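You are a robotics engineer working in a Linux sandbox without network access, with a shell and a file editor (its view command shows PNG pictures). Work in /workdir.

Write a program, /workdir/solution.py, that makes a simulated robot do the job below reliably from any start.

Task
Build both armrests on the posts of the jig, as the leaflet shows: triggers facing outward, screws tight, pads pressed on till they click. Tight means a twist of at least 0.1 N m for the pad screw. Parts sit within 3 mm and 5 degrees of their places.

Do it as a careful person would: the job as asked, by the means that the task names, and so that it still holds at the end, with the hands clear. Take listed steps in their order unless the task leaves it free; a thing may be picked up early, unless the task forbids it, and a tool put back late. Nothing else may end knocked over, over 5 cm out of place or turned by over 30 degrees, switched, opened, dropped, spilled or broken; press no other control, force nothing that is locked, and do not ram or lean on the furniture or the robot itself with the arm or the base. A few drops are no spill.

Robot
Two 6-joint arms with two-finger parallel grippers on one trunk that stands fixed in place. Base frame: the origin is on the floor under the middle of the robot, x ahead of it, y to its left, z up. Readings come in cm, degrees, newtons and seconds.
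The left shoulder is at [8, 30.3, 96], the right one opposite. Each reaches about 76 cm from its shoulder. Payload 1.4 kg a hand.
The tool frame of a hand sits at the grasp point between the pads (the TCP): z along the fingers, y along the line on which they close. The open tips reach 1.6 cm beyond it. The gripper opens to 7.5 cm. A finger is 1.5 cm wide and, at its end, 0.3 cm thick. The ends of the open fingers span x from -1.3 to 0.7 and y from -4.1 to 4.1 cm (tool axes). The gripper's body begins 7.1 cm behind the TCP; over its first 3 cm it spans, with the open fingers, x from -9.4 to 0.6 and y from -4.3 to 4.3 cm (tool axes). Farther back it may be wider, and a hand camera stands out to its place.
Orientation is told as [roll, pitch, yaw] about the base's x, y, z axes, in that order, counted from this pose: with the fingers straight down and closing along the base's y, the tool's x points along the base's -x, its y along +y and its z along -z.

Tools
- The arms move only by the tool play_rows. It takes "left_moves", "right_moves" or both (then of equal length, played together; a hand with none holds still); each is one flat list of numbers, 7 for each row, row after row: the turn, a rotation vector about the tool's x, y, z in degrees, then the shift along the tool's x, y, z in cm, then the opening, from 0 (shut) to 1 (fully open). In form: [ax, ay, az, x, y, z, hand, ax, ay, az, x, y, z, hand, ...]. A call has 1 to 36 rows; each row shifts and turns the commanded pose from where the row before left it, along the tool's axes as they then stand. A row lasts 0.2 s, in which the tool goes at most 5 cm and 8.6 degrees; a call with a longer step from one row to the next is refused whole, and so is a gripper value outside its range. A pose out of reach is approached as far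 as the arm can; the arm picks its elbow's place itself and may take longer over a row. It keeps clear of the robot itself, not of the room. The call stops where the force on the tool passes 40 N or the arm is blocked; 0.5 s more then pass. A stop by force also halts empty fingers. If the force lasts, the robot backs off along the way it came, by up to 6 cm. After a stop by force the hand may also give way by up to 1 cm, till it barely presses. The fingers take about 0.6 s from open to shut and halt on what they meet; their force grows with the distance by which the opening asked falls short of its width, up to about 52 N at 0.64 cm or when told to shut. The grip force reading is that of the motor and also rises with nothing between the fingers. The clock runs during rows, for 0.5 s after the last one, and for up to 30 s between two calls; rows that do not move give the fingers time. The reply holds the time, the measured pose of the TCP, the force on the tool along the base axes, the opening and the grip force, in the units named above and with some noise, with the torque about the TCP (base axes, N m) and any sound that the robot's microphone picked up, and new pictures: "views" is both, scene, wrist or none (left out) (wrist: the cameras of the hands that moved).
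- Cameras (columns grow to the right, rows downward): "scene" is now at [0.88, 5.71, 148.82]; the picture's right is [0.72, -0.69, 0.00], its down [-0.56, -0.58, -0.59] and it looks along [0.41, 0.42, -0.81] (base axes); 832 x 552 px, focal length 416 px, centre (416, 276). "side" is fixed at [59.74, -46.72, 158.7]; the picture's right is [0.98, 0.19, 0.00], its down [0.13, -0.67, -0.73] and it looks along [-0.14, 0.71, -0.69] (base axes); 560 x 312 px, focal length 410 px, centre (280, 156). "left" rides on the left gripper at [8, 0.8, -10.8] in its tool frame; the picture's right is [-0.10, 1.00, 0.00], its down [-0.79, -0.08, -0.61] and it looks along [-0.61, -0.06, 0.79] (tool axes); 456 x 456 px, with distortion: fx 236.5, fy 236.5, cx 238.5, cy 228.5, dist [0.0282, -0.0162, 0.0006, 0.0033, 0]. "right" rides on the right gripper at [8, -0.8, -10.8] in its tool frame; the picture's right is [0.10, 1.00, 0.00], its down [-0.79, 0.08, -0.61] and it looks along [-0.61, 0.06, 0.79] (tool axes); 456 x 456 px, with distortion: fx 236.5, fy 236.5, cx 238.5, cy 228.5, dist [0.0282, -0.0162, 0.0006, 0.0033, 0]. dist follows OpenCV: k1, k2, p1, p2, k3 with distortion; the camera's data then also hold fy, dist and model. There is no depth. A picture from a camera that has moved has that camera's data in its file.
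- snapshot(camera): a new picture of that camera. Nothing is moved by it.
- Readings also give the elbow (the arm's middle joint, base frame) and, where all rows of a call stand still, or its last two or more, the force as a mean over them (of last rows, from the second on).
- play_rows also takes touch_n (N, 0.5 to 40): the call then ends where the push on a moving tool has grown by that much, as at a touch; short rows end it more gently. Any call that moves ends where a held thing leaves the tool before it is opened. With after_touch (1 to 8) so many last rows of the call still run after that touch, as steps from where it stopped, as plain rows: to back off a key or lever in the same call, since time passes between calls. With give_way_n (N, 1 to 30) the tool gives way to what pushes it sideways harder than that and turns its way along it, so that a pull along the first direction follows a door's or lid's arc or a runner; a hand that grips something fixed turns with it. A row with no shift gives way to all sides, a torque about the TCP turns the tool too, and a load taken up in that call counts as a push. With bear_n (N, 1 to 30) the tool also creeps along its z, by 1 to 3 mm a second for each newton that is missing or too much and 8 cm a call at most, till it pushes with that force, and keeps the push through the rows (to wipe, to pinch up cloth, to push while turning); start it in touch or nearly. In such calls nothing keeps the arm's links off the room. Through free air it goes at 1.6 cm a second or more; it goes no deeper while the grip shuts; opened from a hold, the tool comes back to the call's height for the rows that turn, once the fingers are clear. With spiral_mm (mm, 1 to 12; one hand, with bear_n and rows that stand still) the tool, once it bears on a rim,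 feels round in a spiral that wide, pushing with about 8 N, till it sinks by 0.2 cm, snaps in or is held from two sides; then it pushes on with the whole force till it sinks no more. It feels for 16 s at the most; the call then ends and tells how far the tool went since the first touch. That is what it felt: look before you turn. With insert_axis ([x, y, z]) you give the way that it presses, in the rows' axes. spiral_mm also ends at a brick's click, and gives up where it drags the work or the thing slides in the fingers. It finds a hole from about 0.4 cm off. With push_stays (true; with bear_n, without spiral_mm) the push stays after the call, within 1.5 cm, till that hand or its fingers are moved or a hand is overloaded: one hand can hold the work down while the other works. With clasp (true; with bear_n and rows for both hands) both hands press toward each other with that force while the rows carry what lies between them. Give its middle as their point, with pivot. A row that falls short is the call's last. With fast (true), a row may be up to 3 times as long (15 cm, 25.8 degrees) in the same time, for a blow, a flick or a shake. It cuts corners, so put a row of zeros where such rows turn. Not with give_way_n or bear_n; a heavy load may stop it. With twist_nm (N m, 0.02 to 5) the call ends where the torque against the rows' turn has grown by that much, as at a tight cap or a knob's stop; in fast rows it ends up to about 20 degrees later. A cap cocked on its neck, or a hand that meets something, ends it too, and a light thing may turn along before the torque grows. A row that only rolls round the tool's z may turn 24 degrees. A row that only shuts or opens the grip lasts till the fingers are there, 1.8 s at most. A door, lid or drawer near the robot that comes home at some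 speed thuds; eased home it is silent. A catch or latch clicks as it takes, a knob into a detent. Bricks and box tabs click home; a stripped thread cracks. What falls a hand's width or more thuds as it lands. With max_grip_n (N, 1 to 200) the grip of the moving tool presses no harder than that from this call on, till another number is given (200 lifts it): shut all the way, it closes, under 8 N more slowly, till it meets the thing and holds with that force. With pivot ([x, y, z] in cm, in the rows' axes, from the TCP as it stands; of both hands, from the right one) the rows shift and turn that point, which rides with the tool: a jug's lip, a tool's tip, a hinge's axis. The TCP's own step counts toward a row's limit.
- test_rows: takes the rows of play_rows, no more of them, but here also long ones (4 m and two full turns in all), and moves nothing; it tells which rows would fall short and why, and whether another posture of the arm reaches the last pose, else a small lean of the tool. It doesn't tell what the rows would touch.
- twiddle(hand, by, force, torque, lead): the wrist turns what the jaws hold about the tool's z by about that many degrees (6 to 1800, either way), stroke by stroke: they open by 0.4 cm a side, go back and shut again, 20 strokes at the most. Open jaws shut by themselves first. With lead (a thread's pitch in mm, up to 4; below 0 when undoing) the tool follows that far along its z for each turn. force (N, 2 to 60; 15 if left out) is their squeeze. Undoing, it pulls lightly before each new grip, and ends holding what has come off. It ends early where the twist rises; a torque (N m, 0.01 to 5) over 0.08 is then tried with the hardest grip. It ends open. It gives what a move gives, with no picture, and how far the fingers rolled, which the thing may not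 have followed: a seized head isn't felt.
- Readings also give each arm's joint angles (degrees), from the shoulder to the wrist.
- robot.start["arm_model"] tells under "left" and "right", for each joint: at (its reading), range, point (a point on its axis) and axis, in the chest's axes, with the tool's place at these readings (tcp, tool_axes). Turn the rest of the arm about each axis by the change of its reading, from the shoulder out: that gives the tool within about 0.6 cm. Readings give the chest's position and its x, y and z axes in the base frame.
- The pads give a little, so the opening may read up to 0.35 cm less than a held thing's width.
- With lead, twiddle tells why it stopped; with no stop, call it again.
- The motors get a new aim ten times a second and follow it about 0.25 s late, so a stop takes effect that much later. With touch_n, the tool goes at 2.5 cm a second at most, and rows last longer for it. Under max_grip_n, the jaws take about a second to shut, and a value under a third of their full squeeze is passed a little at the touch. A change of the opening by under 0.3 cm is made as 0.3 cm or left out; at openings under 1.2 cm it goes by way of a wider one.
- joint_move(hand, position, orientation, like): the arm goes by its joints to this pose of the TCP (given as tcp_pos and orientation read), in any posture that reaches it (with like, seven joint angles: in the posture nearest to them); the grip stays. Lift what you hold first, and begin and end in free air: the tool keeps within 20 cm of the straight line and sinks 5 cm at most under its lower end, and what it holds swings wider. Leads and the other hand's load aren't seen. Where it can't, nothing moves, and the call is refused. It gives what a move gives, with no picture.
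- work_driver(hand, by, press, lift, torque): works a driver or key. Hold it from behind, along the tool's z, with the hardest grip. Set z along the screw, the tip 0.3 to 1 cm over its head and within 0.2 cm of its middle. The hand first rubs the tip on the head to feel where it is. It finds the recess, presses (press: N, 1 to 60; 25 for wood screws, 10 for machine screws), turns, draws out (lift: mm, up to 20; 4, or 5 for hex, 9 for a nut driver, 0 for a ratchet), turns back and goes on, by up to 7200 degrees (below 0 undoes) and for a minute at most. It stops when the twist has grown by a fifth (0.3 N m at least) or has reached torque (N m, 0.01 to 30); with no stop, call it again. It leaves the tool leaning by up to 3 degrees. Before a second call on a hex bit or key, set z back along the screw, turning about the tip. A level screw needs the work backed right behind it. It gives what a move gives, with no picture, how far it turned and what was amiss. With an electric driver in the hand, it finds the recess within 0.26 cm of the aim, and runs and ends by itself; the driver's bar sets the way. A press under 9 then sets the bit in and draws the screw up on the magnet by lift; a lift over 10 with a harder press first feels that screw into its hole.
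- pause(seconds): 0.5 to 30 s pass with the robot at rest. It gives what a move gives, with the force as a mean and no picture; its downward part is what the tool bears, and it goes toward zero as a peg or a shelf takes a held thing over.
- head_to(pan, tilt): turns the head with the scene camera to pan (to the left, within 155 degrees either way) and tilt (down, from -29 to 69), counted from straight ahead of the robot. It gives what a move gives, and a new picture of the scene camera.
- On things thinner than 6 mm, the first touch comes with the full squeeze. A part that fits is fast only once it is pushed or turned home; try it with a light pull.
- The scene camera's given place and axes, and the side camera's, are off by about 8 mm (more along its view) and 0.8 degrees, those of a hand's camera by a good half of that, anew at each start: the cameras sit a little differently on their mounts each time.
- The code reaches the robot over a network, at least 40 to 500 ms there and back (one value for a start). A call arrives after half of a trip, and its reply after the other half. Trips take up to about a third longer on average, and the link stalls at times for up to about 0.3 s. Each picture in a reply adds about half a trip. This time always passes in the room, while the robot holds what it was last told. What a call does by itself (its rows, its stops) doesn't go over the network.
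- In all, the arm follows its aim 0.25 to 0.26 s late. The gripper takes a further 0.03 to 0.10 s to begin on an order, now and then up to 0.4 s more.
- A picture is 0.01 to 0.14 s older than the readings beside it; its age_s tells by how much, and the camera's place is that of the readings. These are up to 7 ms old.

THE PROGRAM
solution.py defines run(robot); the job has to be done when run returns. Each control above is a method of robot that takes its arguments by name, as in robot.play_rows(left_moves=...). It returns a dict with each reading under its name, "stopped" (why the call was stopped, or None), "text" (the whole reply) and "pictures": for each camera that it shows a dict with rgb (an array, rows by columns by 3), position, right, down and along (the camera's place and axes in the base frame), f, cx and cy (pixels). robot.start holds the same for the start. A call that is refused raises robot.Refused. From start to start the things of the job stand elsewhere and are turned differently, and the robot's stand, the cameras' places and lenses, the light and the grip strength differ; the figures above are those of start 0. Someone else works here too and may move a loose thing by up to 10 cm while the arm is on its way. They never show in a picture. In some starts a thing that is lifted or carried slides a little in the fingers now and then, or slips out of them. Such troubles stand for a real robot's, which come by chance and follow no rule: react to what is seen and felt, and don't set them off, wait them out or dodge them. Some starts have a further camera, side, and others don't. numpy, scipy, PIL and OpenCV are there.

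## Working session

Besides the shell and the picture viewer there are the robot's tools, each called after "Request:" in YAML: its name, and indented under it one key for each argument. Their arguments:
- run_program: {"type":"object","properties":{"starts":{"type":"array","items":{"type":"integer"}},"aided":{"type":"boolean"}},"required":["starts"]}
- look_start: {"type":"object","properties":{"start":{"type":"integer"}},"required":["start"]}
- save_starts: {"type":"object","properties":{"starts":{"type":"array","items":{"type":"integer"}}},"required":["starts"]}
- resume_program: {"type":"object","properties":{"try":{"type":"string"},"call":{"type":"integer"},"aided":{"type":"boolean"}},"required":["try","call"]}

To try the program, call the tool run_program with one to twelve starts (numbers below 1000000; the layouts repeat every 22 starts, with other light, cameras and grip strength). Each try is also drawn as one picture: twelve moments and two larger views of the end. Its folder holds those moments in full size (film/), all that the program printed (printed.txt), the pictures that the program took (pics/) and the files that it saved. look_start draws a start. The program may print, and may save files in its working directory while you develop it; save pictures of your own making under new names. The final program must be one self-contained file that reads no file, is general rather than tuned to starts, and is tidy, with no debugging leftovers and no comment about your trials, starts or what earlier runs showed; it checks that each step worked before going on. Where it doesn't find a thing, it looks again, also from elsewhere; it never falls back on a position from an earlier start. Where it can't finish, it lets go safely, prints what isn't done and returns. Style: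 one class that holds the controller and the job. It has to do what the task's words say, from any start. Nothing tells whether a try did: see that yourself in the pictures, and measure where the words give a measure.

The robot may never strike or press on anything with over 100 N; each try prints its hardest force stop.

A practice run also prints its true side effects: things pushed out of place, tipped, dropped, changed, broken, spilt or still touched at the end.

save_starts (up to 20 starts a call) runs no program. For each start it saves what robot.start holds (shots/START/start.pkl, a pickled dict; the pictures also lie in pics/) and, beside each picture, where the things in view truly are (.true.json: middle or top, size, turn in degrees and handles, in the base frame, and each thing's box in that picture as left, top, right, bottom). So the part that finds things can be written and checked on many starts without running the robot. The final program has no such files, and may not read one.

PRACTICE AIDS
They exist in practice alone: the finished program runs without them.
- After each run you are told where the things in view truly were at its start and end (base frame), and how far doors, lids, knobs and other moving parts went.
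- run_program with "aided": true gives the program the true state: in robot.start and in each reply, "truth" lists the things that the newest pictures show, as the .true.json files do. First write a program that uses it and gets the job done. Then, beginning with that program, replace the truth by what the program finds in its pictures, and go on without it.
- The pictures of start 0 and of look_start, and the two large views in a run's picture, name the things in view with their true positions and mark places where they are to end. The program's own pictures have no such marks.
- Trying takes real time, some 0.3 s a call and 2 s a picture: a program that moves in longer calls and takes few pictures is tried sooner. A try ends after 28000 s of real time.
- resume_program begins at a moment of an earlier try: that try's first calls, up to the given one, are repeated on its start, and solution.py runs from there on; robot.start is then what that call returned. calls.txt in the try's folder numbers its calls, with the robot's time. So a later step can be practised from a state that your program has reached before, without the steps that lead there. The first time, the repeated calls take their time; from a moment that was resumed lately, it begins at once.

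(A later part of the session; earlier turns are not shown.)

View /workdir/v/a.png

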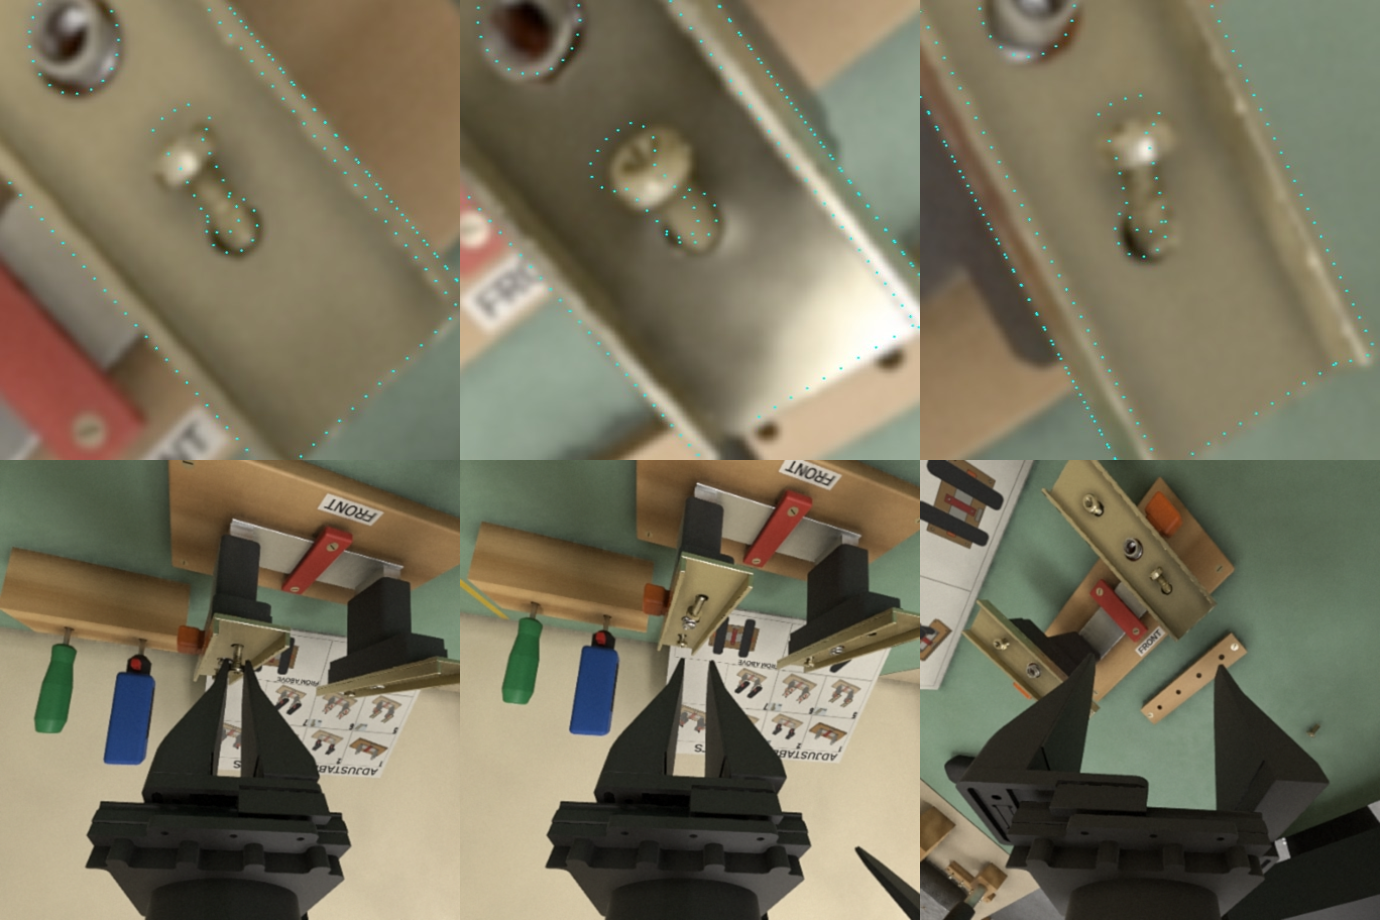

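```bash
cd /workdir; python3 - <<'E'
from ed import *
sub('b4_detect.py','(1j * hole, 1.27)','(1j * hole, 1.1)')
sub('b1_shapes.py','option.squeeze, cost = 10, 0.7','option.squeeze, cost = 10, 0.7 + astray(thing)')
E
ls runs/070_start72/light.pkl; awk '$1>=599 && $1<=650' runs/070_start72/notes.txt | grep -v "settle\|measured\|stock" | cut -c1-200; cat light.py
```

```text
runs/070_start72/light.pkl
599 inspected [16 0.56 7.00 0.57] [-0.04 0.11 -0.07 -0.32 0.98 -0.13]
599 INSERTED screw 0.57 [0.12 0.61]
599   truth col(55.6 14.0 81.7 y90 t0) tri(55.6 -1.4 85.1 y-90 t0) spr(55.5 0.0 85.8 y-75 t0) pla(55.6 14.1 86.4 y-90 t0) col(55.6 0.0 81.7 y-90 t0) tri(55.6 15.4 85.1 y90 t0) spr(55.7 14.0 85.8 y156 
599 CHECKPOINT 0599 t=1807 real=1820
601 MOVE screw [27 27] left 3.45 (-1, 3.6) False [-34 28 153 5.86 58 76] [32 50 66 21 106 17]
602 pre-grasp [0.85 0.85] [0.04 -0.15 -0.00] [0.00 -0.00 -0.02 0.01 0.01 -0.01]
615 gripped [-0.04 0.11 0.13 -0.04 0.42 -0.05] 0.97 27.70
616 SLOW left [42 37 110] [52 38 95] [56 35 92] [60 21 92] [58 0.60 95] [59 0.27 89]
627 hover [-0.11 0.18 1.82] [-0.21 -0.16 0.60]
633 hover [0.02 0.11 1.76] [-0.01 -0.59 -0.71]
636 hover [-0.05 -0.03 1.59] [0.42 -0.68 -0.63]
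637   probe 0.75 0.49 0 [-0.19 0.05] 1.34
638   probe 0.75 0.51 0.20 [-0.53 0.15] 1.34
638 probed [-0.00 0.13 1.08] [-0.05 -0.10]
641 rubbed [0.01 0.12 1.14] [0.00 0.00] [0.07 0.00 0.67]
641 down [0.07 0.00 0.67]
642 !! stopped None ['heard: thud']
645 inspected [18 0.39 11 0.45] [-0.07 -0.15 0.12 0.62 -1.86 -0.11]
645 INSERTED screw 0.41 [0.16 0.80]
645 inspected [16 0.44 11 0.64] [-0.09 -0.08 0.01 1.56 0.41 -0.17]
645 INSERTED screw 0.52 [0.17 0.68]
645   truth col(55.6 14.0 81.7 y90 t0) tri(55.5 -1.3 85.1 y-91 t0) spr(52.8 -8.1 74.6 y-55 t90) pla(55.6 14.1 86.4 y-90 t0) col(55.6 0.0 81.7 y-90 t0) tri(55.6 15.4 85.1 y90 t0) spr(55.7 14.0 85.8 y15
645 CHECKPOINT 0645 t=1931 real=1950
648 MOVE screw [28 -21] right 3.12 (-1, -3.6) False [22 59 88 69 86 3.75] [39 44 74 26 114 31]
649 pre-grasp [0.78 0.78] [-0.00 -0.02 -0.00] [0.01 0.00 -0.02 0.01 0.01 -0.00]
from devb import *
def light(run):
    f='runs/%s/light.pkl'%run
    if not os.path.exists(f):
        L=readlog(run)
        pickle.dump([(c,k,{a:(list(b) if a=='pictures' else b) for a,b in d.items() if a!='arm_model'},s) for c,k,d,s in L],open(f,'wb'))
    return pickle.load(open(f,'rb'))
def runs(*tags): return [d.split('/')[1] for t in tags for d in sorted(glob.glob('runs/%s_*'%t)) if os.path.exists(d+'/log.pkl')]
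def notes(run): return [(int(l.split()[0]),l.split(None,1)[1].strip()) for l in open('runs/%s/notes.txt'%run) if l[:1].isdigit() and ' ' in l.strip()]
```

```bash
cd /workdir; cat > rel.json <<'E'
[{"run":"073_start81","state":"state_0515.pkl","call":556,"arm":"right","side":-1,"hole":-3.6},
 {"run":"070_start72","state":"state_0599.pkl","call":641,"arm":"left","side":-1,"hole":3.6}]
E
cat > rel_code.py <<'E'
gapf=lambda:apply(inv(seat.host.pose @ seat.offset) @ D.tool(arm), FINGER[:, :3])[:, 2].min()
D.note('before',D.miss(arm,seat),gapf(),arm.aim-arm.read);show('b')
D.relax(arm,FINGERTIPS,[0,0,np.clip(1.2 - 4 * gapf(), 0, 0.8)]);D.note('relaxed',D.miss(arm,seat),gapf(),arm.aim-arm.read);show('r')
D.release(arm,[0,0,3.5]);show('up');D.unsure=arm,thing;D.check_seat();D.note(list(post.parts))
E
sed -n 1,3p runs/070_start72/calls.txt; grep -n "^64[0-3]\b\|^ *64[0-3][ :.]" runs/070_start72/calls.txt | cut -c1-200; python3 - <<'E'
import pickle
L=pickle.load(open('/workdir/runs/070_start72/light.pkl','rb'))
print([(k,L[k][0],L[k][2].get('time_s')) for k in range(638,644)])
L=pickle.load(open('/workdir/runs/073_start81/light.pkl','rb'))
print([(k,L[k][0],L[k][2].get('time_s')) for k in range(554,558)])
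E
grep  "^ *55[5-7][ :.]" runs/073_start81/calls.txt | cut -c1-120
```

```text
1 5.4 s play_rows
2 10.1 s play_rows
3 11.5 s head_to
640:640 1917.8 s snapshot
641:641 1925.4 s play_rows
642:642 1927.3 s play_rows
643:643 1930.8 s play_rows
[(638, 'play_rows', 1917.0), (639, 'snapshot', None), (640, 'snapshot', None), (641, 'play_rows', 1925.4), (642, 'play_rows', 1927.3), (643, 'play_rows', 1930.8)]
[(554, 'snapshot', None), (555, 'snapshot', None), (556, 'play_rows', 1665.1), (557, 'play_rows', 1666.5)]
555 1662.0 s snapshot
556 1665.1 s play_rows
557 1666.5 s play_rows
```

Request:
resume_program:
  try: "070_start72"
  call: 641
  aided: true

```text
start 72: the program ran to its end; ended at 1983 s after 20 calls; force stops 1, the hardest at 40 N; side effects: none; picture: runs/084_start72/film.png
truly, at the start (base frame, cm): arm column middle [35.5, 24.5, 78.2], turned 167.0 degrees; height trigger middle [39.1, 35.5, 74.8], turned 81.0 degrees; trigger spring middle [46.3, 16.9, 74.9], turned -45.0 degrees; pad plate middle [50.2, 33.0, 74.5], turned -87.0 degrees; arm column middle [58.3, -11.7, 78.2], turned 118.0 degrees; height trigger middle [35.1, 2.7, 74.8], turned 127.0 degrees; trigger spring middle [46.6, 12.5, 74.9], turned -155.0 degrees; pad plate middle [57.7, -20.0, 74.5], turned -88.0 degrees; pad screw middle [53.0, 30.0, 74.4], turned -96.0 degrees; pad screw middle [65.2, 6.2, 74.4], turned -87.0 degrees; arm pad middle [55.3, 49.2, 75.4], turned -12.0 degrees; pad screw middle [32.2, -3.9, 74.4], turned 156.0 degrees; pad screw middle [43.3, 23.3, 74.4], turned -52.0 degrees; arm pad middle [55.6, -32.0, 75.4], turned -93.0 degrees; edge strip middle [54.1, -39.0, 74.4], turned -90.0 degrees; back slat middle [55.6, -44.0,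 75.4], turned 0.0 degrees
truly, at the end (base frame, cm): arm column middle [55.6, 14.0, 81.7], turned 90.0 degrees; height trigger middle [55.6, -1.4, 85.1], turned -91.0 degrees; trigger spring middle [28.5, -9.8, 74.6], turned -91.0 degrees; pad plate middle [55.6, 14.1, 86.4], turned -90.0 degrees; arm column middle [55.6, 0.0, 81.7], turned -90.0 degrees; height trigger middle [55.6, 15.4, 85.1], turned 90.0 degrees; trigger spring middle [55.7, 14.0, 85.8], turned 156.0 degrees; pad plate middle [64.3, -3.2, 74.5], turned 171.0 degrees; pad screw middle [88.5, -25.2, 74.4], turned 83.0 degrees; pad screw middle [27.1, -20.7, 74.4], turned -114.0 degrees; arm pad middle [55.3, 49.2, 75.4], turned -12.0 degrees; pad screw middle [52.0, 14.1, 86.3], turned -166.0 degrees; arm pad middle [55.6, -32.0, 75.4], turned -93.0 degrees; electric cross screwdriver middle [70.0, -8.7, 89.9], turned -90.0 degrees; way bar (green end pushed in: it drives in; red: o middle [69.5, -8.7, 84.8], slid to 0.5 (shut -0.5, open 0.5); electric cross screwdriver shaft middle [70.1, -8.7, 79.5], turned to 0.0 degrees (shut 0.0, open 360.0)
truly, parts that move: way bar (green end pushed in: it drives in; red: o slides from -5 (shut) to 5 (open) mm: 5 at the start, 5 to 5 on the way, 5 at the end; electric cross screwdriver shaft turns from 0 (shut) to 360 (open) degrees: 0 at the start, 0 to 0 on the way, 0 at the end
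```

```bash
cd /workdir; sh rr.sh | grep -v settle; awk '$1>=915 && $1<=1012' runs/073_start85/notes.txt | grep -v "measured\|stock\|truth" | cut -c1-220; grep -n "TROUBLE" runs/073_start85/notes.txt | cut -c1-200
```

```text
641 before [0.06 0.01 0.71] 0.16 [0.01 0.15 0.38 1.32 0.00 0.06]
643 SHOW b tips [59 0.22 87] w 0.97 [] [('pla', [55.5, 0.3, 86.4], -93.0, 0), ('scr', [59.1, 0.1, 86.3], 62.0, 0)]
644 relaxed [0.12 0.11 0.68] 0.14 [0.02 0.12 0.20 0.12 0.05 0.02]
646 SHOW r tips [59 0.17 87] w 0.97 [] [('pla', [55.6, 0.3, 86.4], -94.0, 0), ('scr', [59.2, 0.0, 86.3], 62.0, 0)]
647 !! stopped stopped in row 1 (left hand): the force on the tool passed its limit at 40 N (the readings are from after the stop); the commanded pose is now the measured one ['heard: thud']
650 SHOW up tips [59 0.15 91] w 1.44 ['heard: thud'] [('col', [55.6, 0.0, 81.7], -90.0, 0)]
654 SCREW 0.41 [] left 0.93
655 SCREW 0.36 [] left 0.87
658 SCREW 0.11 [] left 0.86
659 SCREW 0.41 [] left 0.98
660 SCREW 0.29 [] left 0.76
661 SCREW 0.29 [] left 0.67
661 ['column', 'trigger', 'spring']
661 END t=1982 real=57 cpu=8
916 MOVE pad [66 40] left 10.70 None True [-10 81 31 46 44 -61] [62 41 119 -30 89 0.51]
917 pre-grasp [0.65] [0.00 0.00 0.00] [0.00 0.00 0.00 0.00 0.00 0.00]
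919   settle [0.28 0.07 -1.33 0.06 0.37 -0.03] [-10 80 30 48 44 -60]
920   settle [-0.03 0.00 -0.20 0.01 0.67 -0.01] [-10 80 33 45 44 -60]
921   settle [-0.04 -0.18 0.16 -0.46 0.21 -0.48] [-10 80 34 44 44 -60]
922   settle [0.15 0.15 -0.12 0.21 0.10 -0.12] [-10 80 34 45 44 -60]
923   settle [-0.02 -0.05 0.11 -0.46 0.40 -0.23] [-10 80 34 44 44 -60]
924 gripped [-0.11 0.00 -0.03 0.56 -0.18 -0.30] 5.70 30.00
925 SLOW left [62 35 79] [61 32 82] [31 -12 111] [32 -13 78]
928   settle [0.30 -0.29 -0.52 0.23 -0.64 0.42] [62 40 119 -28 89 0.62]
929   settle [0.25 -0.29 -0.49 0.17 -0.57 0.29] [62 40 119 -28 89 0.63]
930   settle [0.23 -0.25 -0.40 0.11 -0.62 0.30] [62 40 119 -28 89 0.63]
931   settle [0.20 -0.22 -0.32 -0.06 -0.75 0.30] [62 40 119 -28 89 0.63]
932   settle [0.21 -0.18 -0.28 -0.08 -0.88 0.43] [62 40 118 -28 88 0.61]
933   settle [0.13 -0.06 -0.04 -0.56 -1.08 0.68] [62 41 118 -27 88 0.35]
934   probe 0.44 0.00 0 [-0.00 -0.03] 1.40
935   probe 0.44 0.05 0 [0.03 -0.15] 1.40
936   probe 0.44 0.05 0 [0.10 -0.11] 1.40
937   probe 0.44 0.09 0 [0.08 -0.21] 1.40
938   probe 0.44 0.11 0 [-0.01 -0.21] 1.40
939 CHECKPOINT 0939 t=2543 real=2878
940 SLOW left [32 -13 78]
942   settle [0.23 -0.36 -0.30 -0.67 -0.30 0.19] [62 40 119 -28 89 0.32]
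943   settle [0.25 -0.33 -0.29 -0.65 -0.28 0.23] [62 40 119 -28 89 0.32]
944   settle [0.26 -0.29 -0.25 -0.58 -0.32 0.28] [62 40 119 -28 89 0.34]
945   settle [0.24 -0.28 -0.20 -0.62 -0.36 0.18] [62 40 119 -28 89 0.42]
946   settle [0.23 -0.25 -0.15 -0.56 -0.54 0.31] [62 40 119 -28 89 0.42]
947   settle [0.27 -0.12 -0.03 -0.71 -0.93 0.45] [62 40 118 -27 89 0.52]
948   settle [0.23 -0.14 -0.03 -0.78 -0.89 0.31] [62 40 118 -27 89 0.55]
949   settle [0.21 -0.16 -0.02 -0.80 -0.89 0.28] [62 40 118 -27 89 0.55]
950   settle [0.20 -0.17 -0.03 -0.81 -0.86 0.25] [62 40 118 -27 89 0.55]
951   settle [0.18 -0.17 -0.04 -0.81 -0.84 0.21] [62 40 118 -27 89 0.55]
952   probe 0.44 0.00 0 [-0.02 0.03] 1.40
953   probe 0.44 0.02 0 [0.04 -0.01] 1.40
954   probe 0.44 0.04 0 [0.02 0.03] 1.40
955   probe 0.44 0.06 0 [0.08 0.00] 1.40
956 CHECKPOINT 0956 t=2579 real=2920
957 SLOW left [32 -13 78]
959   settle [0.21 -0.46 -0.23 -0.83 -0.36 -0.15] [62 40 119 -28 90 0.53]
960   settle [0.29 -0.37 -0.21 -0.68 -0.46 0.23] [62 40 119 -28 89 0.41]
961   settle [0.35 -0.30 -0.17 -0.76 -0.57 0.36] [62 40 119 -28 89 0.41]
962   settle [0.32 -0.29 -0.13 -0.77 -0.52 0.30] [62 40 119 -28 89 0.41]
963   settle [0.26 -0.30 -0.07 -0.79 -0.72 0.09] [62 40 119 -28 89 0.61]
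964   settle [0.22 -0.27 0.01 -0.91 -0.84 0.09] [62 40 118 -27 89 0.61]
965   settle [0.21 -0.26 0.02 -0.91 -0.84 0.09] [62 40 118 -27 89 0.62]
966   settle [0.20 -0.26 0.03 -0.93 -0.83 0.05] [62 40 118 -27 89 0.62]
967   settle [0.20 -0.26 0.02 -0.92 -0.82 0.05] [62 40 118 -27 89 0.62]
968   settle [0.18 -0.25 0.01 -0.91 -0.78 0.02] [62 40 118 -27 89 0.62]
970   probe 0.39 0.03 0 [0.05 0.00] 1.40
971   probe 0.39 0.03 0 [-0.02 0.01] 1.40
972 CHECKPOINT 0972 t=2613 real=2961
973 SLOW left [32 -13 78]
975   settle [0.29 -0.40 -0.12 -0.98 -0.71 0.42] [62 40 119 -27 89 0.26]
976   settle [0.27 -0.40 -0.11 -0.96 -0.64 0.37] [62 40 119 -27 89 0.26]
977   settle [0.25 -0.38 -0.09 -0.95 -0.66 0.28] [62 40 119 -27 89 0.33]
978   settle [0.25 -0.36 -0.09 -0.89 -0.66 0.31] [62 40 119 -27 89 0.33]
979   settle [0.25 -0.32 -0.03 -0.96 -0.82 0.28] [62 40 118 -27 89 0.43]
980   settle [0.22 -0.28 0.01 -0.97 -0.87 0.20] [62 40 118 -27 89 0.52]
981   settle [0.20 -0.27 0.03 -0.93 -0.82 0.17] [62 40 118 -27 89 0.52]
982   settle [0.16 -0.31 0.04 -0.98 -0.86 0.11] [62 40 118 -27 89 0.52]
983   settle [0.13 -0.29 0.03 -0.93 -0.79 0.07] [62 40 118 -27 89 0.52]
984   settle [0.13 -0.30 0.04 -0.95 -0.80 0.07] [62 40 118 -27 89 0.52]
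986   probe 0.36 -0.01 0 [-0.02 0.01] 1.40
987   probe 0.36 0.02 0 [0.04 -0.00] 1.40
988 CHECKPOINT 0988 t=2648 real=3002
989 SLOW left [32 -13 78]
991   settle [0.29 -0.44 -0.21 -0.89 -0.51 0.21] [62 40 119 -27 89 0.35]
992   settle [0.31 -0.40 -0.17 -0.89 -0.46 0.23] [62 40 119 -28 89 0.35]
993   settle [0.30 -0.37 -0.12 -0.92 -0.47 0.23] [62 40 119 -28 89 0.35]
994   settle [0.26 -0.35 -0.07 -0.99 -0.51 0.09] [62 40 119 -28 89 0.45]
995   settle [0.28 -0.30 -0.00 -1.06 -0.70 0.12] [62 40 118 -27 89 0.52]
996   settle [0.28 -0.29 0.01 -1.06 -0.71 0.13] [62 40 118 -27 89 0.52]
997   settle [0.18 -0.30 0.06 -1.10 -0.83 0.08] [62 40 118 -27 89 0.52]
998   settle [0.16 -0.30 0.06 -1.10 -0.79 0.03] [62 40 118 -27 89 0.52]
999   settle [0.14 -0.30 0.05 -1.08 -0.74 -0.00] [62 40 118 -27 89 0.52]
1000   settle [0.14 -0.27 0.05 -1.07 -0.73 0.01] [62 40 118 -27 89 0.52]
1002   probe 0.35 0.02 0 [-0.02 -0.06] 1.40
1003   probe 0.35 0.04 0 [-0.02 0.01] 1.40
1004   probe 0.35 0.04 0 [0.04 -0.03] 1.40
1005   probe 0.35 0.05 0 [-0.03 -0.03] 1.40
1006 CHECKPOINT 1006 t=2686 real=3049
1007 SLOW left [32 -13 78]
1009   settle [0.17 -0.44 -0.30 -0.59 -0.34 -0.00] [62 40 119 -28 89 0.44]
1010   settle [0.24 -0.36 -0.26 -0.58 -0.39 0.20] [62 40 119 -28 89 0.39]
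1011   settle [0.23 -0.33 -0.22 -0.60 -0.40 0.20] [62 40 119 -28 89 0.39]
1012   settle [0.21 -0.34 -0.16 -0.73 -0.41 0.14] [62 40 119 -28 89 0.39]
506:580 TROUBLE the right arm was stopped: out of reach
544:621 TROUBLE the right arm was stopped: out of reach
803:939 TROUBLE the left arm was stopped: stopped in row 4 (left hand): the force on the tool passed its limit at 40 N (the readings are from after the stop); the commanded pose is now the measured on
822:956 TROUBLE the left arm was stopped: stopped in row 5 (left hand): the force on the tool passed its limit at 40 N (the readings are from after the stop); the commanded pose is now the measured on
839:972 TROUBLE the left arm was stopped: stopped in row 5 (left hand): the force on the tool passed its limit at 40 N (the readings are from after the stop); the commanded pose is now the measured on
856:988 TROUBLE the left arm was stopped: stopped in row 4 (left hand): the force on the tool passed its limit at 40 N (the readings are from after the stop); the commanded pose is now the measured on
875:1006 TROUBLE the left arm was stopped: stopped in row 4 (left hand): the force on the tool passed its limit at 40 N (the readings are from after the stop); the commanded pose is now the measured o
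```

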